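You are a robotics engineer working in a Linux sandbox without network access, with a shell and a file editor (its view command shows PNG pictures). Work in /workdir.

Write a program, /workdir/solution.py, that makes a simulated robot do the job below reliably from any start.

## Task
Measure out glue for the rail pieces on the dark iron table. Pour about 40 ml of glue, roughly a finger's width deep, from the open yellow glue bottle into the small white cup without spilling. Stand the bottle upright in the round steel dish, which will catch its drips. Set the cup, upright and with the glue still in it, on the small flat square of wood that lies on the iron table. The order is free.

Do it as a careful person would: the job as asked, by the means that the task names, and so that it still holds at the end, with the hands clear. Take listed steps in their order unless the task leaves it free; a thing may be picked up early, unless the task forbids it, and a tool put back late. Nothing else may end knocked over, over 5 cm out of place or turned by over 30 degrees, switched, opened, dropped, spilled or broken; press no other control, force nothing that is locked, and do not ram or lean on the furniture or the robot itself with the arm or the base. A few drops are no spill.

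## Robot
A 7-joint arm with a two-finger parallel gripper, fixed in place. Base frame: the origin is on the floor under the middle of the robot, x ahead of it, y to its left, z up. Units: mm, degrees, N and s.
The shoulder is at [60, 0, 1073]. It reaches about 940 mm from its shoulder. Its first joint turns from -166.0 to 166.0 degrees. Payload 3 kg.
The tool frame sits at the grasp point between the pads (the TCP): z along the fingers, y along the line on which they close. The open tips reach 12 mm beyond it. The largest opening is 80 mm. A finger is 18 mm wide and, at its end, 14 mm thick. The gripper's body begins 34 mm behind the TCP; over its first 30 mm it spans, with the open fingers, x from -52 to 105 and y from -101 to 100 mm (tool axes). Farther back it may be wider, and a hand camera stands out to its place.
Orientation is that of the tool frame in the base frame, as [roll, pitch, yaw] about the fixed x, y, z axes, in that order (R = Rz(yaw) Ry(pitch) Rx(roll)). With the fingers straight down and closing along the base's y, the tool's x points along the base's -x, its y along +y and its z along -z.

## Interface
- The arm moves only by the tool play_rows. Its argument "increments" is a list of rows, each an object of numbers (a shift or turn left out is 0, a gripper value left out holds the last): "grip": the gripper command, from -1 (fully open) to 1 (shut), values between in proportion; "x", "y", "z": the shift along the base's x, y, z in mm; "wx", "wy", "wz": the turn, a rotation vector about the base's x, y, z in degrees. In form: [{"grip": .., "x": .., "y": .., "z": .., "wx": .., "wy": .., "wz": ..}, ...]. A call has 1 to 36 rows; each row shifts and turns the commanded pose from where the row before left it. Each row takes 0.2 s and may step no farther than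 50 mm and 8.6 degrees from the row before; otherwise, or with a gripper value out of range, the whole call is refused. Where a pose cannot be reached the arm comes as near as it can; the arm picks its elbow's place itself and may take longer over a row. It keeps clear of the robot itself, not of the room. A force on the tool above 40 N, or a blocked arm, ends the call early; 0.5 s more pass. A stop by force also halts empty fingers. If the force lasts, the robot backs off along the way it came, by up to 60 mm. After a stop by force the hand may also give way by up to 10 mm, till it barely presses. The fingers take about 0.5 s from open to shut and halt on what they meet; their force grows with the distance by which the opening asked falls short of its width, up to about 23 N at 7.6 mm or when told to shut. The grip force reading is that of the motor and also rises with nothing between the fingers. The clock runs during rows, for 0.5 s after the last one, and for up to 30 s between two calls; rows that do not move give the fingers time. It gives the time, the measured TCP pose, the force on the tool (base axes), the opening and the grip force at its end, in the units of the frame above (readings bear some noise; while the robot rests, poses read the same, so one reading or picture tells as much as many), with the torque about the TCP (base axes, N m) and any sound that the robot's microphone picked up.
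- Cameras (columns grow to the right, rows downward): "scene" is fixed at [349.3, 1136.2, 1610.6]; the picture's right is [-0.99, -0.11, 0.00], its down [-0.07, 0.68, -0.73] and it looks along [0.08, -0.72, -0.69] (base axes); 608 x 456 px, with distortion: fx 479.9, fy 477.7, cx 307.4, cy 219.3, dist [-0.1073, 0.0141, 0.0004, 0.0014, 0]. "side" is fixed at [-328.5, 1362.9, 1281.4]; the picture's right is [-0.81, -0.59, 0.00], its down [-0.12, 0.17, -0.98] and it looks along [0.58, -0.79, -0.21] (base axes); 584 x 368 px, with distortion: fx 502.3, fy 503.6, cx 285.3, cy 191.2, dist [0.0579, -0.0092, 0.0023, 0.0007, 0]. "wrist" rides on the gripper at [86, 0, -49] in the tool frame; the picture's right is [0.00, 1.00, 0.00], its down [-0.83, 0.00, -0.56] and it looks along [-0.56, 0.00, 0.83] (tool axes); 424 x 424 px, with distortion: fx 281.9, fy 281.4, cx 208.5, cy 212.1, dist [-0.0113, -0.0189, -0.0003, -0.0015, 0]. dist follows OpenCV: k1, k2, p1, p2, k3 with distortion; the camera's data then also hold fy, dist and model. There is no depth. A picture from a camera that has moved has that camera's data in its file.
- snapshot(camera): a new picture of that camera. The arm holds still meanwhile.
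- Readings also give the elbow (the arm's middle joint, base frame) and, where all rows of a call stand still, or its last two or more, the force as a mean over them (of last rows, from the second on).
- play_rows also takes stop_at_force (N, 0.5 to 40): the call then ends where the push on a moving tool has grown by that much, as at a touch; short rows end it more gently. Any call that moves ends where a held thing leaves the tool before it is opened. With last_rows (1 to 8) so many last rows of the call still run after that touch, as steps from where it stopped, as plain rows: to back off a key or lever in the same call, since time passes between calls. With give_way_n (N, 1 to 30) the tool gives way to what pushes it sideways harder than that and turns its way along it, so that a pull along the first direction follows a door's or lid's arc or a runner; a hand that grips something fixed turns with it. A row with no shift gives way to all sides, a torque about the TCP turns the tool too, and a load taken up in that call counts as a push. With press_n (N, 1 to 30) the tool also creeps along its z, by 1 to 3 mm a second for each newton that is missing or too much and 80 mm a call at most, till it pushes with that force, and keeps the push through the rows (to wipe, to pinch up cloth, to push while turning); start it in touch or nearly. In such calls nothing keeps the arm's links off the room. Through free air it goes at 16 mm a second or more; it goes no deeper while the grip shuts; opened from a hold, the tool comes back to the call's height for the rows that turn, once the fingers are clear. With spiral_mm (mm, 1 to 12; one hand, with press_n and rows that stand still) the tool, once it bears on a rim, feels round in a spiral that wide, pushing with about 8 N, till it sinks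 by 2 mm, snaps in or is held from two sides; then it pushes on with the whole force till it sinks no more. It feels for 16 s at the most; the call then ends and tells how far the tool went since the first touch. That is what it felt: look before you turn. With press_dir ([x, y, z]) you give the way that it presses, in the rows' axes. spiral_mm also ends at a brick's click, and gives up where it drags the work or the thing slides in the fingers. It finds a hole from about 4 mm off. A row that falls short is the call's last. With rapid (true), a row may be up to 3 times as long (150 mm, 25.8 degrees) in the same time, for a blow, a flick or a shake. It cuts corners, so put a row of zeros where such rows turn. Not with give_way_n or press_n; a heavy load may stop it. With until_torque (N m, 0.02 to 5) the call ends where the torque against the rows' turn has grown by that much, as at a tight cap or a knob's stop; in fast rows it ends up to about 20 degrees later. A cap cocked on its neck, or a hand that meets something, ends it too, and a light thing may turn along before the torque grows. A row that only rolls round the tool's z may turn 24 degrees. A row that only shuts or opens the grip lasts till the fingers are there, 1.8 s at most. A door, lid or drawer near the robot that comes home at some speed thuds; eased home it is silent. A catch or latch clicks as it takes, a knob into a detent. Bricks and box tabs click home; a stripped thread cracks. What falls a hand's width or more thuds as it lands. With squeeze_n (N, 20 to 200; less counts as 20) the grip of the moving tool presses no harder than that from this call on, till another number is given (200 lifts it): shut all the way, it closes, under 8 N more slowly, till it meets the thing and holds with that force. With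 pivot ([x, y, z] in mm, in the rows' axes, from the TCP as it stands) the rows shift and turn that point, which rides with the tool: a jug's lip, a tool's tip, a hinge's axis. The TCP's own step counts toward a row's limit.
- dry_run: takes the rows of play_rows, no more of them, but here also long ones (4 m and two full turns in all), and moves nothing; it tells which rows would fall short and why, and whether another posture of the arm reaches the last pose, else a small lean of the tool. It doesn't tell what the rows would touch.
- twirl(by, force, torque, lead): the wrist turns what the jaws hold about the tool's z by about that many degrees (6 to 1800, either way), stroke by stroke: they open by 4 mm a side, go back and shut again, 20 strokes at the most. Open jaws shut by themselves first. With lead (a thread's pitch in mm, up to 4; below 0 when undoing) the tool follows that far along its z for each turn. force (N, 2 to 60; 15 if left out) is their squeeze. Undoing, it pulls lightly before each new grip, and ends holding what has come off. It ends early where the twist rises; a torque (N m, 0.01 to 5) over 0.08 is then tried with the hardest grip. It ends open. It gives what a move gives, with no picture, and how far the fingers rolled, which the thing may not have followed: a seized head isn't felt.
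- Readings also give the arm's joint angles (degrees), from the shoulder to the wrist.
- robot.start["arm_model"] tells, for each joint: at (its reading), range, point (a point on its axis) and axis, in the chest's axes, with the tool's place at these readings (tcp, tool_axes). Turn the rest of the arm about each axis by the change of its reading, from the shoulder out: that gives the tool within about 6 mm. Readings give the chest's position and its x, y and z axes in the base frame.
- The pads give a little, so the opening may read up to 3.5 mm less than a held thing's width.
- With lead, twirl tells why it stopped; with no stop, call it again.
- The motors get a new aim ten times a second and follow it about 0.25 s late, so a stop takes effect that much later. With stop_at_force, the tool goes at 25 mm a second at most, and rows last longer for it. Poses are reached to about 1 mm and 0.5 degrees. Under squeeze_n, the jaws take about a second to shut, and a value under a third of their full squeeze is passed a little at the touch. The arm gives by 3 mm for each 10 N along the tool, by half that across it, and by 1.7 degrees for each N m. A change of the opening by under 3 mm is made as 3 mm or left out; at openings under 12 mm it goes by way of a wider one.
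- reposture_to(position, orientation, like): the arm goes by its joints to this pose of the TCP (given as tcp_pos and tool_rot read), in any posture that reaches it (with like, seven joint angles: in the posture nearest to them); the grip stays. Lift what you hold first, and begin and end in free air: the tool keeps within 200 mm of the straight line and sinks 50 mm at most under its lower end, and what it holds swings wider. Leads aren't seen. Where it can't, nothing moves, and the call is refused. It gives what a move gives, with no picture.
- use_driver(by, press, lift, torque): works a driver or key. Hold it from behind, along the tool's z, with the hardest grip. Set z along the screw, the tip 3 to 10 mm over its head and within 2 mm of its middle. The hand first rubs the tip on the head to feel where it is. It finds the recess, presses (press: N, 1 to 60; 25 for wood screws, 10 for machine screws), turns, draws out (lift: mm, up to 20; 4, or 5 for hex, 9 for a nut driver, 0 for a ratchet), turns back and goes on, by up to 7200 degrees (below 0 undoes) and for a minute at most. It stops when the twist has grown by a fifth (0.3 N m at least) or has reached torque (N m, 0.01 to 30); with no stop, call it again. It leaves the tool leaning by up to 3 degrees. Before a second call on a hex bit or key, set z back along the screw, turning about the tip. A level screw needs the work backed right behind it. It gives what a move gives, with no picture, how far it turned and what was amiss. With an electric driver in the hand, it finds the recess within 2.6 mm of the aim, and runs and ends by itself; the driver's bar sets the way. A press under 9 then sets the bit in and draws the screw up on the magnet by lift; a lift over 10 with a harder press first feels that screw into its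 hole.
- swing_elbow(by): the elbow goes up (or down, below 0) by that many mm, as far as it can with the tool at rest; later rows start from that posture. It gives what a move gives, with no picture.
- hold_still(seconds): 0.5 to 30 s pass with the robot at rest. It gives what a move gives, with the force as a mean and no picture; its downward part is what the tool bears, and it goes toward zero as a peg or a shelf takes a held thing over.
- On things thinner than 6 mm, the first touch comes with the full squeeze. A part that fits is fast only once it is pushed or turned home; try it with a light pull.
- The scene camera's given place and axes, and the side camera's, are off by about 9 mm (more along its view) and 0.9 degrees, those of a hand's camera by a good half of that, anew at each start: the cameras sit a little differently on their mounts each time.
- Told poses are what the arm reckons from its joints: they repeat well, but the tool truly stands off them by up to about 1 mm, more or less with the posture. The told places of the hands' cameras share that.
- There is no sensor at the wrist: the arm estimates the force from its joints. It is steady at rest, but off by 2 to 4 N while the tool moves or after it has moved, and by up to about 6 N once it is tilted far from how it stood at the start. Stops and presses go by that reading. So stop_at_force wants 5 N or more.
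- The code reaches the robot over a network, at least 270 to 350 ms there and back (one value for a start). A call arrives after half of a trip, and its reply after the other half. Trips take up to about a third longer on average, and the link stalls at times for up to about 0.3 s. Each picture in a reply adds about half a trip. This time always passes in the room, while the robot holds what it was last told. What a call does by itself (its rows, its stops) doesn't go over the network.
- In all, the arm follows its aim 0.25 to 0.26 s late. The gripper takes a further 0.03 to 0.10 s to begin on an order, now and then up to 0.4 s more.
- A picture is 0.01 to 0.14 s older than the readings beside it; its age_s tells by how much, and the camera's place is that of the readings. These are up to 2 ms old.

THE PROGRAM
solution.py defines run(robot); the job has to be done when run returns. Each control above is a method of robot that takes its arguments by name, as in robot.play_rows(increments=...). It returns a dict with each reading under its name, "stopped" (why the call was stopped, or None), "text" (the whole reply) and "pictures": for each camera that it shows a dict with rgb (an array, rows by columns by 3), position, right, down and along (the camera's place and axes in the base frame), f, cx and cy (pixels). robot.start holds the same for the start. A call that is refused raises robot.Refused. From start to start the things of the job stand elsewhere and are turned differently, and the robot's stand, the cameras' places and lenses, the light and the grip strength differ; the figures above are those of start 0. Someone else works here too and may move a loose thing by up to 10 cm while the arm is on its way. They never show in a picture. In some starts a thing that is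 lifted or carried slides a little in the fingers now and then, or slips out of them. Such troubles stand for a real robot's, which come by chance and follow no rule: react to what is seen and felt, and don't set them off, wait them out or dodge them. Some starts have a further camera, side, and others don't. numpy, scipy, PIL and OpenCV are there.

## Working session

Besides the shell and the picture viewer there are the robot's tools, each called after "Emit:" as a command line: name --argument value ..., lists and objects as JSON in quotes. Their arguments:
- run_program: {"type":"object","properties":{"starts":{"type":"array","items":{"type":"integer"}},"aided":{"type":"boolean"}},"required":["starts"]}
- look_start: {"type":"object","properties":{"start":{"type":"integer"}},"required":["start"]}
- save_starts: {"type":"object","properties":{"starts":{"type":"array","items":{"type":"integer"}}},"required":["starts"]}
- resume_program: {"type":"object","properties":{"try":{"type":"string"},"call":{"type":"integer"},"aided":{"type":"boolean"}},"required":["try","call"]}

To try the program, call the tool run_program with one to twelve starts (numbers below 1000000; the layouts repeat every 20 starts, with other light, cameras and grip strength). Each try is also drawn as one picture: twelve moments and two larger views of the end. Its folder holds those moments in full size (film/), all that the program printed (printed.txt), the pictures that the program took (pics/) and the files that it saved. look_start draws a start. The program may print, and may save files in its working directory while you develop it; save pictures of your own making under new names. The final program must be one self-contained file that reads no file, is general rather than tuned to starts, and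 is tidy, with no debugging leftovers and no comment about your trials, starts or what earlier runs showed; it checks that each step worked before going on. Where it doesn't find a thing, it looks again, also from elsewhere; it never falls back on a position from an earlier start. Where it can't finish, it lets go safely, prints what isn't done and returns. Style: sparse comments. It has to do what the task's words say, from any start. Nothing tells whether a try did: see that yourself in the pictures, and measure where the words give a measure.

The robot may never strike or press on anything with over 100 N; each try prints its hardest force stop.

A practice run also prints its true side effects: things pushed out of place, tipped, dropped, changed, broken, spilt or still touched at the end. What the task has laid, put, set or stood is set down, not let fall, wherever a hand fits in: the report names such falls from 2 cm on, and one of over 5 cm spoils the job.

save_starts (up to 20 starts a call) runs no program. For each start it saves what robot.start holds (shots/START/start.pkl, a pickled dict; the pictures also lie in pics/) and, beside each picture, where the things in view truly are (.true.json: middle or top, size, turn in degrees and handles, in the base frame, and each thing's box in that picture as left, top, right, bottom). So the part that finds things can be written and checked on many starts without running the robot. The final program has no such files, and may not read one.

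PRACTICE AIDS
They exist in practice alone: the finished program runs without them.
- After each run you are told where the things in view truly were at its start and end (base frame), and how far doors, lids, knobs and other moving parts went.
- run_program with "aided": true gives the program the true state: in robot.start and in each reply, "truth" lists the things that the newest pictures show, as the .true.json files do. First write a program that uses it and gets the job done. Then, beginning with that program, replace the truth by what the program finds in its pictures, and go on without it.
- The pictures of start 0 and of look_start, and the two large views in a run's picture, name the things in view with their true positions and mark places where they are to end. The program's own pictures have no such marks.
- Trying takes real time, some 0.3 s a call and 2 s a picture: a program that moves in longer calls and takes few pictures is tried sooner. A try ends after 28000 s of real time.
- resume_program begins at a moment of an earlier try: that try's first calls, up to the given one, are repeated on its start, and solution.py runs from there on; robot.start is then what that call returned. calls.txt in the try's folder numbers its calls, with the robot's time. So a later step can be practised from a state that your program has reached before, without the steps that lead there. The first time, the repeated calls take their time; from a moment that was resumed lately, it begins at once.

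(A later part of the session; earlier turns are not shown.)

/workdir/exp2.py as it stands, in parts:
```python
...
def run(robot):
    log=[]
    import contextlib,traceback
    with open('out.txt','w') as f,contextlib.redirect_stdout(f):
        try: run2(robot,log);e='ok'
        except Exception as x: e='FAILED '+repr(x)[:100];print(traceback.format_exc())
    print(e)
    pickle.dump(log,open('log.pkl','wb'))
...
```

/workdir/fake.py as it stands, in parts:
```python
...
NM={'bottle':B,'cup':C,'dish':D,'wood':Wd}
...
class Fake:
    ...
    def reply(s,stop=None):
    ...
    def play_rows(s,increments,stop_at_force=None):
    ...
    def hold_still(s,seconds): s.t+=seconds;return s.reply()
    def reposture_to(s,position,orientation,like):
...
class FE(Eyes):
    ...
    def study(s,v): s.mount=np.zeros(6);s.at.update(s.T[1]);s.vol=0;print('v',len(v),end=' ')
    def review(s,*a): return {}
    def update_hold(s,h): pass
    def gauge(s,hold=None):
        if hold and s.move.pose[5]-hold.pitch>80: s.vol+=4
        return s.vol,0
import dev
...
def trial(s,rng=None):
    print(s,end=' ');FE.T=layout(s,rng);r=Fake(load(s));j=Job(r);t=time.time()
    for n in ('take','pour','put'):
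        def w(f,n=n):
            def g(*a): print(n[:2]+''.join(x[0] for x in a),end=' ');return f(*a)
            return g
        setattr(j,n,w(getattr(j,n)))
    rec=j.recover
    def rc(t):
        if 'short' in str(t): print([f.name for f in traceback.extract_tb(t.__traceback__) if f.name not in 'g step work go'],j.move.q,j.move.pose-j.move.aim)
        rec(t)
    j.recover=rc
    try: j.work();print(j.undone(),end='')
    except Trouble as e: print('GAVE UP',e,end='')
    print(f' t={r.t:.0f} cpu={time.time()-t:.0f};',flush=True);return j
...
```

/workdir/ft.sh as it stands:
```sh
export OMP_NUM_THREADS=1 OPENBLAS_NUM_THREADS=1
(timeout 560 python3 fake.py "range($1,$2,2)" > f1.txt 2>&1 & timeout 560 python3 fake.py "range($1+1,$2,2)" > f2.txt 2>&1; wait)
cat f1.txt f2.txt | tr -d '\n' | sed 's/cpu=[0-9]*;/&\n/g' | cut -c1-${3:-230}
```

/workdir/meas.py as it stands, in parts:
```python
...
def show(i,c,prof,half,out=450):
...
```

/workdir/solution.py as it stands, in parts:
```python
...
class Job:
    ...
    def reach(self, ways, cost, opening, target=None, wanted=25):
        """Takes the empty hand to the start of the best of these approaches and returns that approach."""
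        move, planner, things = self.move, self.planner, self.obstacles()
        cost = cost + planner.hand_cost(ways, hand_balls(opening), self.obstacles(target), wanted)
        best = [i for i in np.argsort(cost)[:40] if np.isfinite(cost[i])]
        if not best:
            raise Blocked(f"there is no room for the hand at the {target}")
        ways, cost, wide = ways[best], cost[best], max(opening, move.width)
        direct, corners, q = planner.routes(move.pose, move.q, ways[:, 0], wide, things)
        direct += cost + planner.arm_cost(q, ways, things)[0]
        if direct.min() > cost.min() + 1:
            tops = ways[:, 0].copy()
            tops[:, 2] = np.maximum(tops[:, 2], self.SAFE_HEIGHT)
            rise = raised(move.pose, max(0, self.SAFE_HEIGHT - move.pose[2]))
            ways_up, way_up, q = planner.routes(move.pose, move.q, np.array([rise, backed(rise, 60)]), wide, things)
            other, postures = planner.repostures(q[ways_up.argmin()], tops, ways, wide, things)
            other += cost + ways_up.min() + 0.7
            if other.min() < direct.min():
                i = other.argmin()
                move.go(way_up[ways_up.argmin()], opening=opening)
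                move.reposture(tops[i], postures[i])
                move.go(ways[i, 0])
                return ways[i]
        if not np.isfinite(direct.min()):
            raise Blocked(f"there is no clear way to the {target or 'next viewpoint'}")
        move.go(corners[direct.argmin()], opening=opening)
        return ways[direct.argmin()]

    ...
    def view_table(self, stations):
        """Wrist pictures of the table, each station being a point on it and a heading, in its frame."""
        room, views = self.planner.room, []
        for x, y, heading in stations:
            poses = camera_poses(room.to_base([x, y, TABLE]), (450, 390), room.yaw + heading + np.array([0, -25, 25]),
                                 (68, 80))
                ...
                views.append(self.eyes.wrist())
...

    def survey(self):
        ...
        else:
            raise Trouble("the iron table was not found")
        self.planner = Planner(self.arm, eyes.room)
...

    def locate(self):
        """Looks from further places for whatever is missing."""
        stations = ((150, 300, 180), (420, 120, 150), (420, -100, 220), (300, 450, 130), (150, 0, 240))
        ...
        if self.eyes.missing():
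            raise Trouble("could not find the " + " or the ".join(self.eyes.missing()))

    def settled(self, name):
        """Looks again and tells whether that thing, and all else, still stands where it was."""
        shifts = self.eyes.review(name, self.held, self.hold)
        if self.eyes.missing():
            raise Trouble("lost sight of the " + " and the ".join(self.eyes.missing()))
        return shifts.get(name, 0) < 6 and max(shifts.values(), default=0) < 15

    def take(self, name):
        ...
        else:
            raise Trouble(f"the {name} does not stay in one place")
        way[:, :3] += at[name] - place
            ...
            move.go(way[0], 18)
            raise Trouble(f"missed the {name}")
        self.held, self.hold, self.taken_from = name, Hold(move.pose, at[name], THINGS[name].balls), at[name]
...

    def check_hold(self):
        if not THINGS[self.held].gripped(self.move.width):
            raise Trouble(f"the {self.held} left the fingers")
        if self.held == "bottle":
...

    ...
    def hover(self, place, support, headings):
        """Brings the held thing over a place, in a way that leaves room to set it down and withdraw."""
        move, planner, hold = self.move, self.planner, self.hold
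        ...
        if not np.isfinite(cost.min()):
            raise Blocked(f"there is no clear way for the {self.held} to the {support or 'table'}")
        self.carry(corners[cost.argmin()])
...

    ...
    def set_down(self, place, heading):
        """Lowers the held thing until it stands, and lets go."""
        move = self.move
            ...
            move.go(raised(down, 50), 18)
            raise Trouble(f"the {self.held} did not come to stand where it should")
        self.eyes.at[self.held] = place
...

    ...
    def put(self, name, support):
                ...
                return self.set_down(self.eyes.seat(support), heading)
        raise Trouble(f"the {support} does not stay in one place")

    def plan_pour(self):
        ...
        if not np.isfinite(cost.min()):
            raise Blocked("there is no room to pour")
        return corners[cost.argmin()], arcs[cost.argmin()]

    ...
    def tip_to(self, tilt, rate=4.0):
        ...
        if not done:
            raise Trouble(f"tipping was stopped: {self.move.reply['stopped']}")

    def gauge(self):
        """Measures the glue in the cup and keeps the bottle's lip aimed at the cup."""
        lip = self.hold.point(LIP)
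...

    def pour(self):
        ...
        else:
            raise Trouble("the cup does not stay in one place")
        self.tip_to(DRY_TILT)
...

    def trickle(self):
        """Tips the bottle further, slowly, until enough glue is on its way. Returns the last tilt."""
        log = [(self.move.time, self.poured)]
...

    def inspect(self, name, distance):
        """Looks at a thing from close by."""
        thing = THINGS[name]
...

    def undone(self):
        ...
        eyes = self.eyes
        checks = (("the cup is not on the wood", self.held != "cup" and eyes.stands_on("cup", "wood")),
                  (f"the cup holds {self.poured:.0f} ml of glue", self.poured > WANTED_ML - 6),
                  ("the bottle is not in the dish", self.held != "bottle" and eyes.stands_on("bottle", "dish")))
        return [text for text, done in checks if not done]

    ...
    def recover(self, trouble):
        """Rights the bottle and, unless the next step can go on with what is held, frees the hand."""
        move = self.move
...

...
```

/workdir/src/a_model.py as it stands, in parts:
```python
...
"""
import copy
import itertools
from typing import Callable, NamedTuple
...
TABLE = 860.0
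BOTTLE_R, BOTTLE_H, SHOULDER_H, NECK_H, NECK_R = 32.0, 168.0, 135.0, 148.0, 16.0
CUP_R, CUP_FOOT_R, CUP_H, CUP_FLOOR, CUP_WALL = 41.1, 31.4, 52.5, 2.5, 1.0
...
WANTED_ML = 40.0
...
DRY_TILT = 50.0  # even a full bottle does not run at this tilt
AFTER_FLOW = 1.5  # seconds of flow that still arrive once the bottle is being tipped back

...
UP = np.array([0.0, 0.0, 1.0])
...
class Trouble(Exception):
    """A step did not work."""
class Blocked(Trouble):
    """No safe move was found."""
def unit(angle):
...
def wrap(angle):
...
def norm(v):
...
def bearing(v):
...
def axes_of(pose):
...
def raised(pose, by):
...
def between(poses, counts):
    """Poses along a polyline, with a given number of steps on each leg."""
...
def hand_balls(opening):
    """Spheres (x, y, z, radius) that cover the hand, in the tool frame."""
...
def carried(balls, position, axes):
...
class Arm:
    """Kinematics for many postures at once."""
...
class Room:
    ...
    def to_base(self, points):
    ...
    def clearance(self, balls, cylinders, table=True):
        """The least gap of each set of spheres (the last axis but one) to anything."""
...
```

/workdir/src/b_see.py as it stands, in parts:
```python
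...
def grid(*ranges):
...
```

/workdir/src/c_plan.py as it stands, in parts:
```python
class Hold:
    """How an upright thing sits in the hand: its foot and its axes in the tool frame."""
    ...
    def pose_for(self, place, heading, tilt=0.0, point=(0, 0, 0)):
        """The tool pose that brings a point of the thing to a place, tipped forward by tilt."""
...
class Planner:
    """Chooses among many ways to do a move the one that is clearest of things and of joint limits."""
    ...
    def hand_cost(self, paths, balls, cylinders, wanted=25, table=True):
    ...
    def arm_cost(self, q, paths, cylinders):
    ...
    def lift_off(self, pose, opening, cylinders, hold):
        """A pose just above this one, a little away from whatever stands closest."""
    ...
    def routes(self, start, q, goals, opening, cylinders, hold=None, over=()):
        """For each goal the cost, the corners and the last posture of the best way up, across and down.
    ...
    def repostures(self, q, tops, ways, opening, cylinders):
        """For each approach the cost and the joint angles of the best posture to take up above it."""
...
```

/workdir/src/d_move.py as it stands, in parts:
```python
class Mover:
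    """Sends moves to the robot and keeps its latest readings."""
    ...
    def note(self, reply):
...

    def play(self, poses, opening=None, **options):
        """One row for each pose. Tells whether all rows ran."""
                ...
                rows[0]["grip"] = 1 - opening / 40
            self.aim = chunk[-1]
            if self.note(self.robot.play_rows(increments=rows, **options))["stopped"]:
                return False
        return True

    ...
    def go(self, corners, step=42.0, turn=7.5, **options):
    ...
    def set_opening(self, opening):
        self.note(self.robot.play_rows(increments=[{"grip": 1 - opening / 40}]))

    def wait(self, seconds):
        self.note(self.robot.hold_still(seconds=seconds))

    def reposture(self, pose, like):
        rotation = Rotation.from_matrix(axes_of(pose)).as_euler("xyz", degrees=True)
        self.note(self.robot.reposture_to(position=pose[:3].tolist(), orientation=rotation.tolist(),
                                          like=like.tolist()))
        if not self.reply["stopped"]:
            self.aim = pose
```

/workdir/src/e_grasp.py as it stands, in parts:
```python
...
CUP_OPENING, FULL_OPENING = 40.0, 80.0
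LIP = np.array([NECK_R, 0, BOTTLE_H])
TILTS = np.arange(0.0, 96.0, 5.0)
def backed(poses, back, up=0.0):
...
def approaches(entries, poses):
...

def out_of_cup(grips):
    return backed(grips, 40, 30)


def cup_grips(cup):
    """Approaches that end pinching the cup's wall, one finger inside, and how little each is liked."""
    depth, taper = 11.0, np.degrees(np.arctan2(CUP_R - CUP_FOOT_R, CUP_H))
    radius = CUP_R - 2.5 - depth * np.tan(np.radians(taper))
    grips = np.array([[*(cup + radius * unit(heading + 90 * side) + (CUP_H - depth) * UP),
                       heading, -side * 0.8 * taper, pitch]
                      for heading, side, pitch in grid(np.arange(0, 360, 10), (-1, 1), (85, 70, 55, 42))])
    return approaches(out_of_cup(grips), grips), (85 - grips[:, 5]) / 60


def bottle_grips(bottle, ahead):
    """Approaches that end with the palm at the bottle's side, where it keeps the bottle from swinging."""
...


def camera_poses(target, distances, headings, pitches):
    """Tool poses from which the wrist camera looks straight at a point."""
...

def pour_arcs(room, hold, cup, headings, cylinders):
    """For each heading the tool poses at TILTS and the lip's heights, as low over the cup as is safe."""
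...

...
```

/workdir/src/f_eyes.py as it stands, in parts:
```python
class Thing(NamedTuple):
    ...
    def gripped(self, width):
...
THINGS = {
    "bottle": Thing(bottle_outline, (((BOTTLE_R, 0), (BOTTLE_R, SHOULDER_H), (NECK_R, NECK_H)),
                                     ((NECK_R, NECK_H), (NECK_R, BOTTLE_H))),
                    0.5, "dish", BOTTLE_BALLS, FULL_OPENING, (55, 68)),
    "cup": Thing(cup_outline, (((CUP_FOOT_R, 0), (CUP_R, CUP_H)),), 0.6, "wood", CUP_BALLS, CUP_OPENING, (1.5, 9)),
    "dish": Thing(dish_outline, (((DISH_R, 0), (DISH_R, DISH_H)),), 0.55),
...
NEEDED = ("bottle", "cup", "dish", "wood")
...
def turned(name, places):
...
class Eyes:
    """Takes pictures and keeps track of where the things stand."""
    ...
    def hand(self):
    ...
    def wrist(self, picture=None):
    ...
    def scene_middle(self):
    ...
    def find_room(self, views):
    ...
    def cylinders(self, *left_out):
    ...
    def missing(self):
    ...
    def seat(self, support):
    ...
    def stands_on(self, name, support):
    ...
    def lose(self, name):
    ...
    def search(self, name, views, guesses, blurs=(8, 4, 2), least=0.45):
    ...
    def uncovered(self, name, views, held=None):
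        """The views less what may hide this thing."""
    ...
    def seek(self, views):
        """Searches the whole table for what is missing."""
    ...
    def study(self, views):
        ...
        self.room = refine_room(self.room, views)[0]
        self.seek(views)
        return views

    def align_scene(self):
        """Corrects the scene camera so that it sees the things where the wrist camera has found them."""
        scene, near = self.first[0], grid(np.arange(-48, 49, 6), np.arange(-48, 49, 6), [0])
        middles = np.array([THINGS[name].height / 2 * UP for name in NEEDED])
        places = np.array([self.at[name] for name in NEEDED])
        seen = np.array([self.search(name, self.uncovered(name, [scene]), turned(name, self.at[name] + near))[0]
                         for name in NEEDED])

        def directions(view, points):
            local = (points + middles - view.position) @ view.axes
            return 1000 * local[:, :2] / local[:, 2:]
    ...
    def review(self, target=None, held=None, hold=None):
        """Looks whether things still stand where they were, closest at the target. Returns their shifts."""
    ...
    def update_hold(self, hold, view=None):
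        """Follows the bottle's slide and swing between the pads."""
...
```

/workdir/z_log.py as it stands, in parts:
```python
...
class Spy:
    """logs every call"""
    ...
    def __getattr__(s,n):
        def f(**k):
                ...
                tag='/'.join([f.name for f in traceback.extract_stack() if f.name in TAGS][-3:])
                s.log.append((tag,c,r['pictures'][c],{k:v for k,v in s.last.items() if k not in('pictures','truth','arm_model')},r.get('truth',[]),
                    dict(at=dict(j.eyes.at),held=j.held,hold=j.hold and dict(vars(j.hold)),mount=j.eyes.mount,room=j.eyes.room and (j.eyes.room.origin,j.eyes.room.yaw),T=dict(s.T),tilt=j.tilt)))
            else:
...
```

```bash
cd /workdir; python - <<'E'
p='src/e_grasp.py';s=open(p).read()
a=s.index('def out_of_cup');b=s.index('def bottle_grips')
s=s[:a]+'''def out_of_cup(grips):
    return backed(grips, 44, np.interp(grips[..., 5], (34, 55), (12, 27)))


def cup_grips(cup):
    """Approaches that end pinching the cup's wall, one finger inside, and how little each is liked."""
    heading, side, pitch = grid(np.arange(0, 360, 8), (-1, 1), (85, 70, 55, 42, 34)).T
    depth, slope = np.interp(pitch, (34, 55), (8, 11))[:, None], (CUP_R - CUP_FOOT_R) / CUP_H
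    grips = np.c_[cup + (CUP_R - 2.5 - slope * depth) * unit(heading + 90 * side) + (CUP_H - depth) * UP,
                  heading, -side * 0.8 * np.degrees(np.arctan(slope)), pitch]
    return approaches(out_of_cup(grips), grips), ((85 - pitch) / 45) ** 2


'''+s[b:]
a=s.index('def pour_arcs')
s=s[:a]+'''def pour_lips(room, hold, cup, headings, cylinders):
    """For each heading where the bottle's lip is to be at TILTS, as low over the cup as is safe."""
    lips = cup + CUP_H * UP - np.interp(TILTS, (0, 45), (75, 6))[:, None] * unit(headings)[:, None]
    arcs = hold.pose_for(lips, headings[:, None], TILTS, LIP)
    balls = np.r_[hold.balls, hand_balls(2 * BOTTLE_R)]
    heights = np.full(arcs.shape[:2], 250.0)
    for height in range(244, 30, -6):
        trial = raised(arcs, height)
        gap = room.clearance(carried(balls, trial[..., :3], axes_of(trial)), cylinders)
        heights[(gap > np.interp(TILTS, (0, 30, 45, 60), (24, 36, 36, 17))) & (heights < height + 11)] = height
    return raised(lips, np.maximum.accumulate(heights[:, ::-1], 1)[:, ::-1])
'''
open(p,'w').write(s)

p='src/f_eyes.py';s=open(p).read()
a=s.index('    def align_scene');b=s.index('        def directions')
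s=s[:a]+'''    def align_scene(self):
        """Corrects the scene camera so that it sees the things where the wrist camera has found them."""
        scene, views = self.first[0], [self.first[0], self.scene()]
        near = grid(np.arange(-48, 49, 6), np.arange(-48, 49, 6), [0])
        middles = np.array([THINGS[name].height / 2 * UP for name in NEEDED])
        places = np.array([self.at[name] for name in NEEDED])
        seen = np.array([self.search(name, self.uncovered(name, views), turned(name, self.at[name] + near))[0]
                         for name in NEEDED])

'''+s[b:]
s=s.replace("        self.seek(views)\n        return views\n","        self.seek(views)\n")
open(p,'w').write(s)

p='src/d_move.py';s=open(p).read()
s=s.replace('''    def play(self, poses''','''    def call(self, control, **arguments):
        try:
            return self.note(getattr(self.robot, control)(**arguments))
        except self.robot.Refused as refusal:
            raise Trouble(f"a move was refused: {refusal}") from refusal

    def play(self, poses''')
s=s.replace('''            self.aim = chunk[-1]
            if self.note(self.robot.play_rows(increments=rows, **options))["stopped"]:
                return False
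''','''            if self.call("play_rows", increments=rows, **options)["stopped"]:
                return False
            self.aim = chunk[-1]
''')
s=s.replace('''self.note(self.robot.play_rows(increments=[{"grip": 1 - opening / 40}]))''','''self.call("play_rows", increments=[{"grip": 1 - opening / 40}])''')
s=s.replace('''self.note(self.robot.hold_still(seconds=seconds))''','''self.call("hold_still", seconds=seconds)''')
s=s.replace('''        self.note(self.robot.reposture_to(position=pose[:3].tolist(), orientation=rotation.tolist(),
                                          like=like.tolist()))
        if not self.reply["stopped"]:
            self.aim = pose
''','''        self.call("reposture_to", position=pose[:3].tolist(), orientation=rotation.tolist(), like=like.tolist())
        if self.reply["stopped"]:
            raise Trouble(f"a change of posture was stopped: {self.reply['stopped']}")
        self.aim = pose
''')
open(p,'w').write(s)
E
cat > src/g_job.py <<'E'


class Job:
    SAFE_HEIGHT = 1210.0
    STATIONS = ((270, 200, 135), (300, 150, 195), (300, 20, 250), (150, 300, 180), (420, 120, 150),
                (420, -100, 220), (300, 450, 130), (150, 0, 240))

    def __init__(self, robot):
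        self.move, self.arm = Mover(robot), Arm(robot.start)
        self.eyes = Eyes(robot, self.move, self.arm)
        self.planner = self.held = self.hold = self.heading = self.lips = None
        self.vacated, self.crowded = [], False
        self.tilt, self.dry_tilt, self.poured, self.pours = 0.0, DRY_TILT, 0.0, 0

    def obstacles(self, *left_out):
        return self.eyes.cylinders(self.held, *left_out)

    def ways_up(self):
        above = raised(self.move.pose, max(0, self.SAFE_HEIGHT - self.move.pose[2]))
        return np.array([above, backed(above, 60)])

    def reach(self, ways, cost, opening, target=None, wanted=25):
        """Takes the empty hand to the start of the best of these approaches and returns that approach."""
        cost = cost + self.planner.hand_cost(ways, hand_balls(opening), self.obstacles(target), wanted)
        ranked = np.argsort(cost)[:np.isfinite(cost).sum()]
        for first in range(0, min(len(ranked), 160), 40):
            some = ranked[first:first + 40]
            way = self.reach_any(ways[some], cost[some], opening)
            if way is not None:
                return way
        raise Blocked(f"there is no clear way to the {target or 'next viewpoint'}")

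    def reach_any(self, ways, cost, opening):
        move, planner, things = self.move, self.planner, self.obstacles()
        wide = max(opening, move.width)
        direct, corners, q = planner.routes(move.pose, move.q, ways[:, 0], wide, things)
        direct += cost + planner.arm_cost(q, ways, things)[0]
        if direct.min() > cost.min() + 1:
            tops = raised(ways[:, 0], np.maximum(0, self.SAFE_HEIGHT - ways[:, 0, 2]))
            rising, ways_up, q = planner.routes(move.pose, move.q, self.ways_up(), wide, things)
            other, postures = planner.repostures(q[rising.argmin()], tops, ways, wide, things)
            other += cost + rising.min() + 0.7
            if other.min() < direct.min():
                move.go(ways_up[rising.argmin()], opening=opening)
                move.reposture(tops[other.argmin()], postures[other.argmin()])
                move.go(ways[other.argmin(), 0])
                return ways[other.argmin()]
        if not np.isfinite(direct.min()):
            return None
        move.go(corners[direct.argmin()], opening=opening)
        return ways[direct.argmin()]

    def visit(self, poses, cost=0.0):
        """Goes to the best of these poses in free air, if any can be reached."""
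        try:
            self.reach(poses[:, None], cost, FULL_OPENING, wanted=60)
        except Blocked:
            return False
        return True

    def view_table(self, stations):
        """Wrist pictures of the table, each station being a point on it and a heading, in its frame."""
        room, views = self.planner.room, []
        for x, y, heading in stations:
            poses = camera_poses(room.to_base([x, y, TABLE]), (450, 390), room.yaw + heading + np.array([0, -25, 25]),
                                 (68, 80))
            if self.visit(poses, np.abs(poses[:, 3] - poses[0, 3]) / 80 + norm(poses - poses[0]) / 500):
                views.append(self.eyes.wrist())
        return views

    def survey(self):
        move, eyes, views = self.move, self.eyes, []
        ahead = bearing(eyes.scene_middle() - self.arm.shoulder)
        side = np.sign(wrap(bearing(move.pose - np.r_[self.arm.shoulder, 0, 0, 0]) - ahead)) or 1
        for turn in side * np.array([22, -22, -60, 60]):
            move.go([*(self.arm.shoulder + 400 * unit(ahead + turn))[:2], 1290, 180 + ahead + 0.3 * turn, 0, 92])
            views.append(eyes.wrist())
            if len(views) > 1 and eyes.find_room(views):
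                break
        else:
            raise Trouble("the iron table was not found")
        self.planner = Planner(self.arm, eyes.room)
        eyes.study(views + self.view_table(self.STATIONS[:3]))
        self.planner = Planner(self.arm, eyes.room)
        self.locate(self.STATIONS[::-1])
        eyes.align_scene()

    def locate(self, stations=STATIONS):
        """Looks from further places for whatever is missing."""
        if not self.eyes.missing():
            return
        self.visit(self.ways_up())
        views = []
        for station in stations:
            views += self.view_table([station])
            if len(views) > 1:
                self.eyes.seek(views[-3:])
            if not self.eyes.missing():
                return
        raise Trouble("could not find the " + " or the ".join(self.eyes.missing()))

    def settled(self, name):
        """Looks again and tells whether that thing, and all else, still stands where it was."""
        shifts = self.eyes.review(name, self.held, self.hold)
        if self.eyes.missing():
            raise Trouble("lost sight of the " + " and the ".join(self.eyes.missing()))
        return shifts[name] < 6 and max(shifts.values()) < 15

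    def take(self, name):
        move, at = self.move, self.eyes.at
        for _ in range(5):
            place = at[name]
            if name == "cup":
                way = self.reach(*cup_grips(place), CUP_OPENING, name)
            else:
                way = self.reach(*bottle_grips(place, bearing(place - self.arm.shoulder)), FULL_OPENING, name, 16)
            if self.settled(name):
                break
        else:
            raise Trouble(f"the {name} does not stay in one place")
        way[:, :3] += at[name] - place
        move.go(way[[0, -1]], 18)
        move.set_opening(0)
        if not THINGS[name].gripped(move.width):
            move.set_opening(THINGS[name].opening)
            move.go(way[0], 18)
            self.eyes.lose(name)
            raise Trouble(f"missed the {name}")
        self.held, self.hold = name, Hold(move.pose, at[name], THINGS[name].balls)
        if at[name][2] < TABLE + 5:
            self.vacated.insert(0, at[name])
        move.go(self.planner.lift_off(move.pose, move.width, self.obstacles(), self.hold), 12)
        self.check_hold()

    def check_hold(self):
        if not THINGS[self.held].gripped(self.move.width):
            raise Trouble(f"the {self.held} left the fingers")
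        if self.held == "bottle":
            self.eyes.update_hold(self.hold)

    def carry(self, corners):
        self.move.go(corners[:2], 18, 5)
        self.move.go(corners[[1, 1, 2, 3, 4]], 25, 5.5)
        self.check_hold()

    def hover(self, place, support=None):
        """Brings the held thing over a place, in a way that leaves room to set it down and withdraw."""
        move, planner, hold = self.move, self.planner, self.hold
        below = self.eyes.cylinders(*set(THINGS) - {support})
        for step in (12.0, 3.0):
            headings = move.pose[3] + np.arange(-180, 180, step)
            downs = hold.pose_for(place, headings)
            overs = raised(downs, 50)
            paths = np.concatenate([approaches(overs, downs), between([downs, *self.withdrawal(downs)], (1, 3))], 1)
            cost, corners, q = planner.routes(move.pose, move.q, overs, move.width, self.obstacles(support), hold, below)
            cost += planner.hand_cost(paths, hand_balls(THINGS[self.held].opening), self.obstacles(), 16)
            cost += planner.hand_cost(paths[:, :6], hold.balls, self.obstacles(support), 3, table=False)
            cost += planner.arm_cost(q, paths, self.obstacles())[0]
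            if np.isfinite(cost.min()):
                self.carry(corners[cost.argmin()])
                return headings[cost.argmin()]
        raise Blocked(f"there is no clear way for the {self.held} to the {support or 'table'}")

    def withdrawal(self, poses):
        if self.held == "cup":
            return [(poses + out_of_cup(poses)) / 2, out_of_cup(poses)]
        return [backed(poses, 16), backed(poses, 28, 85)]

    def lower(self, height):
        """Goes down by touch to a little under this height of the TCP. Tells whether it met something."""
        move = self.move
        for force in (6, 9, 13):
            drops = np.arange(2, max(move.aim[2] - height + 8, 3), 2)
            touched = not move.play([raised(move.aim, -drop) for drop in drops], stop_at_force=force)
            if not THINGS[self.held].gripped(move.width):
                raise Trouble(f"the {self.held} left the fingers")
            if not touched or move.pose[2] < height + 4:
                break
        return touched

    def set_down(self, place, heading, support=None):
        """Lowers the held thing until it stands, and lets go."""
        move, down = self.move, self.hold.pose_for(place, heading)
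        move.go(raised(down, 50), 18, 4)
        move.go(raised(down, 32), 18)
        if not self.lower(down[2]) or move.pose[2] > down[2] + 17:
            move.go(raised(down, 50), 18)
            self.eyes.lose(support)
            raise Trouble(f"the {self.held} did not come to stand where it should")
        self.eyes.at[self.held] = place
        self.let_go()

    def let_go(self):
        self.move.set_opening(THINGS[self.held].opening)
        corners, self.held, self.hold = self.withdrawal(self.move.aim), None, None
        self.move.go(corners, 18)

    def put(self, name):
        support = THINGS[name].support
        if self.held != name:
            self.take(name)
        for _ in range(4):
            heading = self.hover(self.eyes.seat(support), support)
            if self.settled(support):
                self.set_down(self.eyes.seat(support), heading, support)
                self.settled(name)
                return
        raise Trouble(f"the {support} does not stay in one place")

    def go_to_pour(self):
        move, planner, things, cup = self.move, self.planner, self.obstacles(), self.eyes.at["cup"]
        for step in (12.0, 4.0):
            headings = np.arange(0, 360, step)
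            lips = pour_lips(planner.room, self.hold, cup, headings, things)
            arcs, fall = self.hold.pose_for(lips, headings[:, None], TILTS, LIP), lips[:, -5, 2] - cup[2] - CUP_H
            cost, corners, q = planner.routes(move.pose, move.q, arcs[:, 0], move.width, things, self.hold)
            cost += planner.arm_cost(q, arcs, things)[0] + np.where(fall < 130, fall / 25, np.inf)
            if np.isfinite(cost.min()):
                self.heading, self.lips = headings[cost.argmin()], lips[cost.argmin()]
                return self.carry(corners[cost.argmin()])
        raise Blocked("there is no room to pour")

    def tipped(self, tilts):
        lips = np.stack([np.interp(tilts, TILTS, column) for column in self.lips.T], -1)
        return self.hold.pose_for(lips, self.heading, tilts, LIP)

    def tip_to(self, tilt, rate=4.0):
        """Tips the bottle with its lip over the cup, by about rate degrees a row."""
        offset = self.move.aim - self.tipped(self.tilt)
        offset[3] = wrap(offset[3])
        count = int(max(abs(tilt - self.tilt) / rate, norm(offset) / 6) + 1)
        poses = self.tipped(np.linspace(self.tilt, tilt, count + 1)) + offset * np.linspace(1, 0, count + 1)[:, None]
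        done = self.move.play(poses[1:])
        self.tilt = self.move.aim[5] - self.hold.pitch
        if not done:
            raise Trouble(f"tipping was stopped: {self.move.reply['stopped']}")

    def gauge(self):
        """Measures the glue in the cup and keeps the bottle's lip aimed at the cup."""
        cup = self.eyes.at["cup"]
        volume = self.eyes.gauge(self.hold)
        self.lips = self.lips + self.eyes.at["cup"] - cup
        self.tilt = self.move.aim[5] - self.hold.pitch
        return volume

    def pour(self):
        if self.held != "bottle":
            self.take("bottle")
        for _ in range(4):
            self.go_to_pour()
            if self.settled("cup"):
                break
        else:
            raise Trouble("the cup does not stay in one place")
        self.tip_to(DRY_TILT)
        while self.short_of_glue(4):
            self.gauge()
            self.tip_to(self.dry_tilt, 3)
            self.trickle()
            self.pours += 1
            self.dry_tilt = self.tilt - 7
            self.tip_to(self.tilt - 10)
            self.move.wait(3)
            self.poured = self.eyes.steady_gauge(self.hold) or self.poured
        self.tip_to(0)

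    def trickle(self):
        """Tips the bottle further, slowly, until enough glue is on its way."""
        before, log, blind, limit = self.poured, [], 0, TILTS[-1]
        for _ in range(90):
            volume = self.gauge()
            if volume is None or log and volume < log[-1][1] - 10:
                blind += self.tilt > DRY_TILT + 10
                if blind > 2:
                    self.eyes.lose("cup")
                    raise Trouble("cannot see into the cup")
                if not blind:
                    self.tip_to(self.tilt + 1.5)
                continue
            blind, self.poured = 0, volume
            log.append((self.move.time, volume))
            flow = max(0.0, np.polyfit(*np.array(log[-4:]).T, 1)[0]) if len(log) > 2 else 0.0
            if volume > before + 6:
                limit = min(limit, self.tilt + POUR_SPAN)
            if volume + AFTER_FLOW * flow >= WANTED_ML or self.tilt > limit - 0.1 and flow < 0.2:
                return
            self.tip_to(min(self.tilt + (1.5 if volume < 1 else 0.7 * (flow < 1.6)), limit))

    def short_of_glue(self, by=6):
        return self.poured < WANTED_ML - by and self.pours < 4

    def inspect(self, name, distance, turns=np.arange(-90, 91, 30)):
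        """Looks at a thing from close by."""
        middle = self.eyes.at[name] + THINGS[name].height / 2 * UP
        self.visit(camera_poses(middle, (distance, distance + 60), self.move.pose[3] + turns, (36, 60)))
        self.settled(name)

    def undone(self):
        eyes = self.eyes
        checks = (("the cup is not on the wood", self.held != "cup" and eyes.stands_on("cup", "wood")),
                  (f"the cup holds {self.poured:.0f} ml of glue", -6 <= self.poured - WANTED_ML <= 10),
                  ("the bottle is not in the dish", self.held != "bottle" and eyes.stands_on("bottle", "dish")))
        return [text for text, done in checks if not done]

    def next_step(self):
        bottle_away = self.held != "bottle" and self.eyes.stands_on("bottle", "dish")
        if self.held == "cup" or not self.eyes.stands_on("cup", "wood"):
            bottle_first = self.held == "bottle" or self.crowded and not self.held and not bottle_away
            return lambda: self.put("bottle" if bottle_first else "cup")
        if self.short_of_glue():
            return self.pour
        return None if bottle_away else lambda: self.put("bottle")

    def check_result(self):
        """Tells whether a last look from close by leaves nothing to do."""
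        self.inspect("bottle", 300)
        for turns in (np.arange(-90, 91, 30), np.array([-90, -60, 60, 90])):
            self.inspect("cup", 210, turns)
            volume = self.eyes.steady_gauge()
            if volume is not None:
                self.poured = volume
                break
        return self.next_step() is None

    def recover(self, keep_holding):
        """Rights the bottle and, unless the next step can go on with what is held, frees the hand."""
        if not self.held:
            self.move.go(backed(self.move.pose, 15, 10), 12)
        elif not THINGS[self.held].gripped(self.move.width):
            self.tilt = 0.0
            self.eyes.lose(self.held)
            self.let_go()
        else:
            if self.tilt > 1:
                self.tip_to(0)
            if not keep_holding:
                self.put_aside()

    def put_aside(self):
        """Stands the bottle in the dish, or else sets the held thing on a spot that is known to be free."""
        spots = [(place, None) for place in self.vacated]
        if self.held == "bottle" and "dish" in self.eyes.at:
            spots.insert(0, (self.eyes.seat("dish"), "dish"))
        for place, support in spots:
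            with contextlib.suppress(Blocked):
                return self.set_down(place, self.hover(place, support), support)
        raise Blocked(f"there is nowhere to put the {self.held}")

    def work(self):
        self.survey()
        for _ in range(14):
            self.locate()
            try:
                step = self.next_step()
                if step:
                    step()
                elif self.check_result():
                    return
            except Trouble as trouble:
                print(f"Trying again: {trouble}.")
                self.crowded |= isinstance(trouble, Blocked)
                self.recover(not isinstance(trouble, Blocked) and not self.eyes.missing())
        raise Trouble("too many things went wrong")

    def leave(self):
        """Ends with the hand empty and clear of everything."""
        with contextlib.suppress(Trouble):
            if self.held:
                self.recover(False)
        with contextlib.suppress(Trouble):
            if self.held:
                self.lower(self.hold.pose_for(TABLE * UP, 0)[2])
                self.eyes.lose(self.held)
                self.let_go()
        with contextlib.suppress(Trouble):
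            if self.planner:
                self.visit(self.ways_up())


def run(robot):
    job = Job(robot)
    try:
        job.work()
    except Trouble as trouble:
        print(f"Giving up: {trouble}.")
        job.leave()
    undone = job.undone()
    print("Not done: " + "; ".join(undone) + "." if undone else f"Done, with about {job.poured:.0f} ml in the cup.")
E
python - <<'E'
p='/workdir/src/a_model.py';s=open(p).read()
s=s.replace("import copy\n","import contextlib\nimport copy\n").replace("AFTER_FLOW =","POUR_SPAN = 8.0  # this much more tilt after the first glue is always enough\nAFTER_FLOW =")
open(p,'w').write(s)
p='/workdir/src/f_eyes.py';s=open(p).read()
s+='''
    def steady_gauge(self, hold=None):
        volumes = [volume for volume in (self.gauge(hold) for _ in range(3)) if volume is not None]
        return float(np.median(volumes)) if volumes else None
'''
open(p,'w').write(s)
p='/workdir/fake.py';s=open(p).read()
s=s.replace("def review(s,*a): return {}","def review(s,*a): return {n:0 for n in NM}\n    def align_scene(s): pass").replace("return s.vol,0","return s.vol").replace("j.recover=rc","").replace("s.vol+=4","s.vol+=2.5*(s.vol<40)")
open(p,'w').write(s)
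E
bash ft.sh 0 20 200
```

```text
0 v 5 puc tac po tab Rpub [] t=125 cpu=2;
2 v 5 puc tac po tab pub [] t=124 cpu=2;
4 v 5 puc tac po tab pub [] t=127 cpu=3;
6 v 5 puc tac po tab pub [] t=129 cpu=3;
8 v 5 puc tac po tab pub [] t=122 cpu=2;
10 v 5 puc tac po tab pub [] t=123 cpu=2;
12 v 5 puc tac Rpo tab Rpub [] t=135 cpu=3;
14 v 5 puc tac po tab pub [] t=127 cpu=2;
16 v 5 puc tac po tab pub [] t=126 cpu=2;
18 v 5 puc tac po tab pub [] t=125 cpu=2;
1 v 5 puc tac po tab Rpub [] t=123 cpu=2;
3 v 5 puc tac po tab pub [] t=126 cpu=2;
5 v 5 puc tac po tab pub [] t=126 cpu=3;
7 v 5 puc tac po tab pub [] t=129 cpu=3;
9 v 5 puc tac po tab Rpub [] t=130 cpu=3;
11 v 5 puc tac po tab pub [] t=127 cpu=3;
13 v 5 puc tac po tab pub [] t=126 cpu=2;
15 v 5 puc tac po tab pub [] t=122 cpu=2;
17 v 5 puc tac po tab pub [] t=128 cpu=2;
19 v 5 puc tac po tab pub [] t=127 cpu=2;
```

```bash
cd /workdir; python - <<'E'
p='src/g_job.py';s=open(p).read()
s=s.replace('''        if not self.held:
            self.move.go(backed(self.move.pose, 15, 10), 12)
''','''        if not self.held:
            if self.move.reply["stopped"]:
                self.move.go(backed(self.move.pose, 15, 10), 12)
''')
open(p,'w').write(s)
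s=open('z_log.py').read()
a=s.index('TAGS=')
s=s[:a].replace("r.get('truth',[]),\n","r.get('truth',[]),\n").replace("tilt=j.tilt)","tilt=j.tilt,sm=j.eyes.scene_mount)")+'''TAGS='survey locate take put pour trickle inspect check_result carry settled check_hold gauge recover put_aside'.split()
def traced(job):
    def tp(n):
        t=job.move.robot.T.get(NM.get(n))
        return t and np.r_[t['centre'][:2],t['foot_top_z'][0]]
    def errs(): return ' '.join(n[0]+(str((p-tp(n)).round()) if tp(n) is not None else str(p.round())) for n,p in job.eyes.at.items() if n!=job.held and n!='jar')
    for n in ('take','pour','put','hover','set_down','inspect','put_aside','trickle','leave'):
        def w(f,n=n):
            def g(*a): print(job.move.time,n,*[x for x in a if isinstance(x,str)],job.move.pose.round(),job.move.width,job.move.reply['grasp_force']);return f(*a)
            return g
        setattr(job,n,w(getattr(job,n)))
    E=job.eyes
    def after(n,show):
        f=getattr(E,n)
        def g(*a): r=f(*a);show(r,*a);return r
        setattr(E,n,g)
    after('seek',lambda r,v:print('   seek',len(v),errs(),'jar' in E.at))
    after('review',lambda r,*a:print('   rev',{k[0]:round(float(v)) for k,v in r.items() if v>.5},errs()))
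    after('gauge',lambda r,*a:print(f'   {job.move.time} {job.tilt:.1f} {-1 if r is None else r:.1f}'))
    old={}
    def hs(r,h,*a):
        if old.get('f') is not h.foot: print('   hold',h.foot,round(h.pitch,1))
        old['f']=h.foot
    after('update_hold',hs)
_run,_Job=run,Job
def run(robot):
    global Job
    np.set_printoptions(precision=1,suppress=True,linewidth=150);spy=Spy(robot)
    def Job(r):
        j=spy.job=_Job(r);traced(j);return j
    with open('out.txt','w') as f,contextlib.redirect_stdout(f):
        try: _run(spy)
        except Exception as x: print(traceback.format_exc());print('CRASH',repr(x)[:100])
    print(*[l[:100] for l in open('out.txt') if l.startswith(('Try','Giv','Done','Not','CRASH'))][-4:],sep='',end='');pickle.dump(spy.log[:140],open('log.pkl','wb'))
'''
open('z_log.py','w').write(s)
E
cat src/*.py z_log.py > solution.py; rm -rf runs/00[2-7]_* runs/*/pics; python -m py_compile solution.py
```

```text
(no output)
```

Emit:
run_program --starts '[5,8,9,10,11,13]' --aided true

```text
start 5: the program ran to its end; ended at 180 s after 132 calls; force stops 0; side effects: none; picture: runs/009_start5/film.png
truly, at the start (base frame, mm): glue bottle middle [709.0, 465.0, 944.0], turned -18.0 degrees; glue cup middle [572.0, 446.0, 886.0], turned 121.0 degrees; steel parts dish middle [231.0, 383.0, 881.0], turned -15.0 degrees; rail offcut middle [453.0, 231.0, 870.0], turned 95.0 degrees; wax sponge middle [297.0, 552.0, 876.0]; oil jar lid middle [474.0, 495.0, 865.0], turned 135.0 degrees; wax tin lid middle [173.0, 640.0, 866.0], turned 155.0 degrees; oil brush middle [456.0, 598.0, 868.0], turned -137.0 degrees; jar of finishing oil middle [534.0, 569.0, 903.0], turned 135.0 degrees; tin of paste wax middle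 [262.0, 728.0, 878.0], turned 135.0 degrees
truly, at the end (base frame, mm): glue bottle middle [230.0, 380.0, 958.0], turned 171.0 degrees; glue cup middle [455.0, 229.0, 906.0], turned 69.0 degrees; steel parts dish middle [231.0, 383.0, 881.0], turned -15.0 degrees; rail offcut middle [453.0, 231.0, 870.0], turned 95.0 degrees; fence middle [702.0, 286.0, 891.0], slid to 0.0 (shut -920.0, open 570.0); oil jar lid middle [474.0, 495.0, 865.0], turned 135.0 degrees; red nozzle cover middle [741.0, 207.0, 907.0], turned 135.0 degrees; nozzle cap middle [741.0, 207.0, 886.0], turned 135.0 degrees; jar of finishing oil middle [534.0, 569.0, 903.0], turned 135.0 degrees; wax sponge middle [297.0, 552.0, 876.0]; oil brush middle [456.0, 598.0, 868.0], turned -137.0 degrees; upper right bar clamp tail stop middle [685.0, 563.0, 986.0], slid to 0.0 (shut -337.0, open 180.0); upper right bar clamp pull pin middle [678.0, 556.0, 934.0], slid to -0.0 (shut 0.0, open 7.0)
truly, parts that move: upper right bar clamp tail stop slides from -337 (shut) to 180 (open) mm: 0 at the start, 0 to 0 on the way, 0 at the end; upper right bar clamp pull pin slides from 0 (shut) to 7 (open) mm: -0 at the start, -0 to -0 on the way, -0 at the end; fence slides from -920 (shut) to 570 (open) mm: 0 at the start, 0 to 0 on the way, 0 at the end; right bar clamp pull pin slides from 0 (shut) to 7 (open) mm: -0 at the start, -0 to -0 on the way, -0 at the end; right bar clamp tail stop slides from -337 (shut) to 180 (open) mm: 0 at the start, 0 to 0 on the way, 0 at the end; middle bar clamp tail stop slides from -337 (shut) to 180 (open) mm: 0 at the start, 0 to 0 on the way, 0 at the end; fence lock lever turns from 0 (shut) to 75 (open) degrees: -0 at the start, -0 to -0 on the way, -0 at the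 end
Done, with about 41 ml in the cup.

start 8: the program ran to its end; ended at 178 s after 129 calls; force stops 0; side effects: none; picture: runs/009_start8/film.png
truly, at the start (base frame, mm): glue bottle middle [714.0, 372.0, 944.0], turned 69.0 degrees; glue cup middle [581.0, 356.0, 886.0], turned 105.0 degrees; steel parts dish middle [397.0, 571.0, 881.0], turned 51.0 degrees; rail offcut middle [429.0, 385.0, 870.0], turned -86.0 degrees; red nozzle cover middle [670.0, 173.0, 907.0], turned 90.0 degrees
truly, at the end (base frame, mm): glue bottle middle [394.0, 570.0, 958.0], turned 51.0 degrees; glue cup middle [432.0, 385.0, 906.0], turned 106.0 degrees; steel parts dish middle [397.0, 571.0, 881.0], turned 51.0 degrees; rail offcut middle [429.0, 385.0, 870.0], turned -86.0 degrees; fence lock lever middle [197.0, 256.0, 777.0], turned to -0.0 degrees (shut 0.0, open 75.0); fence middle [699.0, 256.0, 891.0], slid to -0.0 (shut -920.0, open 570.0); red nozzle cover middle [670.0, 173.0, 907.0], turned 90.0 degrees; oil jar lid middle [685.0, 565.0, 865.0], turned 90.0 degrees; wax sponge middle [600.0, 730.0, 876.0]
truly, parts that move: upper right bar clamp tail stop slides from -337 (shut) to 180 (open) mm: 0 at the start, 0 to 0 on the way, 0 at the end; fence slides from -920 (shut) to 570 (open) mm: -0 at the start, -0 to -0 on the way, -0 at the end; upper right bar clamp pull pin slides from 0 (shut) to 7 (open) mm: -0 at the start, -0 to -0 on the way, -0 at the end; middle bar clamp pull pin slides from 0 (shut) to 7 (open) mm: -0 at the start, -0 to -0 on the way, -0 at the end; fence lock lever turns from 0 (shut) to 75 (open) degrees: -0 at the start, -0 to -0 on the way, -0 at the end; middle bar clamp tail stop slides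 from -337 (shut) to 180 (open) mm: 0 at the start, 0 to 0 on the way, 0 at the end
Done, with about 42 ml in the cup.

start 9: the program ran to its end; ended at 246 s after 174 calls; force stops 0; side effects: none; picture: runs/009_start9/film.png
truly, at the start (base frame, mm): glue bottle middle [812.0, 348.0, 944.0], turned 29.0 degrees; glue cup middle [580.0, 418.0, 886.0], turned -49.0 degrees; steel parts dish middle [426.0, 633.0, 881.0], turned 67.0 degrees; rail offcut middle [391.0, 466.0, 870.0], turned -115.0 degrees; fence lock lever middle [197.0, 256.0, 777.0], turned to -0.0 degrees (shut 0.0, open 75.0)
truly, at the end (base frame, mm): glue bottle middle [425.0, 632.0, 958.0], turned 27.0 degrees; glue cup middle [392.0, 466.0, 906.0], turned -47.0 degrees; steel parts dish middle [426.0, 633.0, 881.0], turned 67.0 degrees; rail offcut middle [391.0, 466.0, 870.0], turned -115.0 degrees; fence lock lever middle [197.0, 256.0, 777.0], turned to -0.0 degrees (shut 0.0, open 75.0); oil jar lid middle [685.0, 565.0, 865.0], turned 90.0 degrees; wax sponge middle [600.0, 730.0, 876.0]
truly, parts that move: fence lock lever turns from 0 (shut) to 75 (open) degrees: -0 at the start, -0 to -0 on the way, -0 at the end; upper right bar clamp tail stop slides from -337 (shut) to 180 (open) mm: 0 at the start, 0 to 0 on the way, 0 at the end; fence slides from -920 (shut) to 570 (open) mm: -0 at the start, -0 to -0 on the way, -0 at the end; upper right bar clamp pull pin slides from 0 (shut) to 7 (open) mm: -0 at the start, -0 to -0 on the way, -0 at the end; middle bar clamp pull pin slides from 0 (shut) to 7 (open) mm: -0 at the start, -0 to -0 on the way, -0 at the end; middle bar clamp tail stop slides from -337 (shut) to 180 (open) mm: 0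 at the start, 0 to 0 on the way, 0 at the end
Done, with about 47 ml in the cup.

start 10: the program ran to its end; ended at 86 s after 44 calls; force stops 0; side effects: none; picture: runs/009_start10/film.png
truly, at the start (base frame, mm): glue bottle middle [694.0, -248.0, 944.0], turned -100.0 degrees; glue cup middle [659.0, -69.0, 886.0], turned 154.0 degrees; steel parts dish middle [721.0, 109.0, 881.0], turned 29.0 degrees; rail offcut middle [554.0, 49.0, 870.0], turned -30.0 degrees; red nozzle cover middle [560.0, -387.0, 907.0], turned 45.0 degrees
truly, at the end (base frame, mm): glue bottle middle [694.0, -248.0, 944.0], turned -100.0 degrees; glue cup middle [514.0, 134.0, 861.0], turned 107.0 degrees; steel parts dish middle [721.0, 109.0, 881.0], turned 29.0 degrees; rail offcut middle [554.0, 47.0, 870.0], turned -31.0 degrees; red nozzle cover middle [560.0, -387.0, 907.0], turned 45.0 degrees; nozzle cap middle [560.0, -387.0, 886.0], turned 45.0 degrees; fence middle [640.0, -348.0, 891.0], slid to 0.0 (shut -920.0, open 570.0)
truly, parts that move: upper right bar clamp tail stop slides from -337 (shut) to 180 (open) mm: 0 at the start, 0 to 0 on the way, 0 at the end; fence slides from -920 (shut) to 570 (open) mm: 0 at the start, 0 to 0 on the way, 0 at the end; upper right bar clamp pull pin slides from 0 (shut) to 7 (open) mm: -0 at the start, -0 to -0 on the way, -0 at the end; middle bar clamp pull pin slides from 0 (shut) to 7 (open) mm: -0 at the start, -0 to -0 on the way, -0 at the end; fence lock lever turns from 0 (shut) to 75 (open) degrees: -0 at the start, -0 to -0 on the way, -0 at the end; middle bar clamp tail stop slides from -337 (shut) to 180 (open) mm: 0 at the start, 0 to 0 on the way, 0 at the end
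Trying again: lost sight of the cup.
Giving up: could not find the cup.
Not done: the cup is not on the wood; the cup holds 0 ml of glue; the bottle is not in the dish.

start 11: the program ran to its end; ended at 205 s after 157 calls; force stops 0; side effects: none; picture: runs/009_start11/film.png
truly, at the start (base frame, mm): glue bottle middle [757.0, -337.0, 944.0], turned -146.0 degrees; glue cup middle [710.0, -231.0, 886.0], turned 72.0 degrees; steel parts dish middle [686.0, 45.0, 881.0], turned 126.0 degrees; rail offcut middle [513.0, -77.0, 870.0], turned -38.0 degrees; red nozzle cover middle [560.0, -387.0, 907.0], turned 45.0 degrees; nozzle cap middle [560.0, -387.0, 886.0], turned 45.0 degrees
truly, at the end (base frame, mm): glue bottle middle [684.0, 44.0, 958.0], turned -176.0 degrees; glue cup middle [514.0, -77.0, 906.0], turned 50.0 degrees; steel parts dish middle [686.0, 45.0, 881.0], turned 126.0 degrees; rail offcut middle [513.0, -77.0, 870.0], turned -38.0 degrees; fence lock lever middle [285.0, 6.0, 777.0], turned to -0.0 degrees (shut 0.0, open 75.0); fence middle [640.0, -348.0, 891.0], slid to -0.0 (shut -920.0, open 570.0); oil jar lid middle [849.0, -120.0, 865.0], turned 45.0 degrees; wax sponge middle [905.0, 56.0, 876.0]
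truly, parts that move: upper right bar clamp tail stop slides from -337 (shut) to 180 (open) mm: 0 at the start, 0 to 0 on the way, 0 at the end; fence slides from -920 (shut) to 570 (open) mm: 0 at the start, 0 to 0 on the way, -0 at the end; upper right bar clamp pull pin slides from 0 (shut) to 7 (open) mm: -0 at the start, -0 to -0 on the way, -0 at the end; middle bar clamp pull pin slides from 0 (shut) to 7 (open) mm: -0 at the start, -0 to -0 on the way, -0 at the end; middle bar clamp tail stop slides from -337 (shut) to 180 (open) mm: 0 at the start, 0 to 0 on the way, 0 at the end; fence lock lever turns from 0 (shut) to 75 (open) degrees: -0 at the start, -0 to -0 on the way, -0 at the end
Done, with about 40 ml in the cup.

start 13: the program ran to its end; ended at 397 s after 265 calls; force stops 0; side effects: none; picture: runs/009_start13/film.png
truly, at the start (base frame, mm): glue bottle middle [769.0, 306.0, 944.0], turned -156.0 degrees; glue cup middle [590.0, 429.0, 886.0], turned 94.0 degrees; steel parts dish middle [470.0, 604.0, 881.0], turned -146.0 degrees; rail offcut middle [446.0, 338.0, 870.0], turned 52.0 degrees; fence lock lever middle [247.0, 206.0, 777.0], turned to -0.0 degrees (shut 0.0, open 75.0)
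truly, at the end (base frame, mm): glue bottle middle [469.0, 605.0, 958.0], turned -176.0 degrees; glue cup middle [449.0, 341.0, 906.0], turned 103.0 degrees; steel parts dish middle [470.0, 604.0, 881.0], turned -146.0 degrees; rail offcut middle [446.0, 338.0, 870.0], turned 52.0 degrees; fence lock lever middle [247.0, 206.0, 777.0], turned to -0.0 degrees (shut 0.0, open 75.0); oil jar lid middle [735.0, 515.0, 865.0], turned 90.0 degrees; fence middle [749.0, 206.0, 891.0], slid to 0.0 (shut -920.0, open 570.0); wax sponge middle [650.0, 680.0, 876.0]
truly, parts that move: fence lock lever turns from 0 (shut) to 75 (open) degrees: -0 at the start, -0 to -0 on the way, -0 at the end; upper right bar clamp tail stop slides from -337 (shut) to 180 (open) mm: 0 at the start, 0 to 0 on the way, 0 at the end; fence slides from -920 (shut) to 570 (open) mm: 0 at the start, 0 to 0 on the way, 0 at the end; upper right bar clamp pull pin slides from 0 (shut) to 7 (open) mm: -0 at the start, -0 to -0 on the way, -0 at the end; middle bar clamp pull pin slides from 0 (shut) to 7 (open) mm: -0 at the start, -0 to -0 on the way, -0 at the end; right bar clamp pull pin slides from 0 (shut) to 7 (open) mm: -0 at the start, -0 to -0 on the way, -0 at the end; middle bar clamp tail stop slides from -337 (shut) to 180 (open) mm: 0 at the start, 0 to 0 on the way, 0 at the end
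Trying again: missed the cup.
Not done: the cup holds 9 ml of glue.
```

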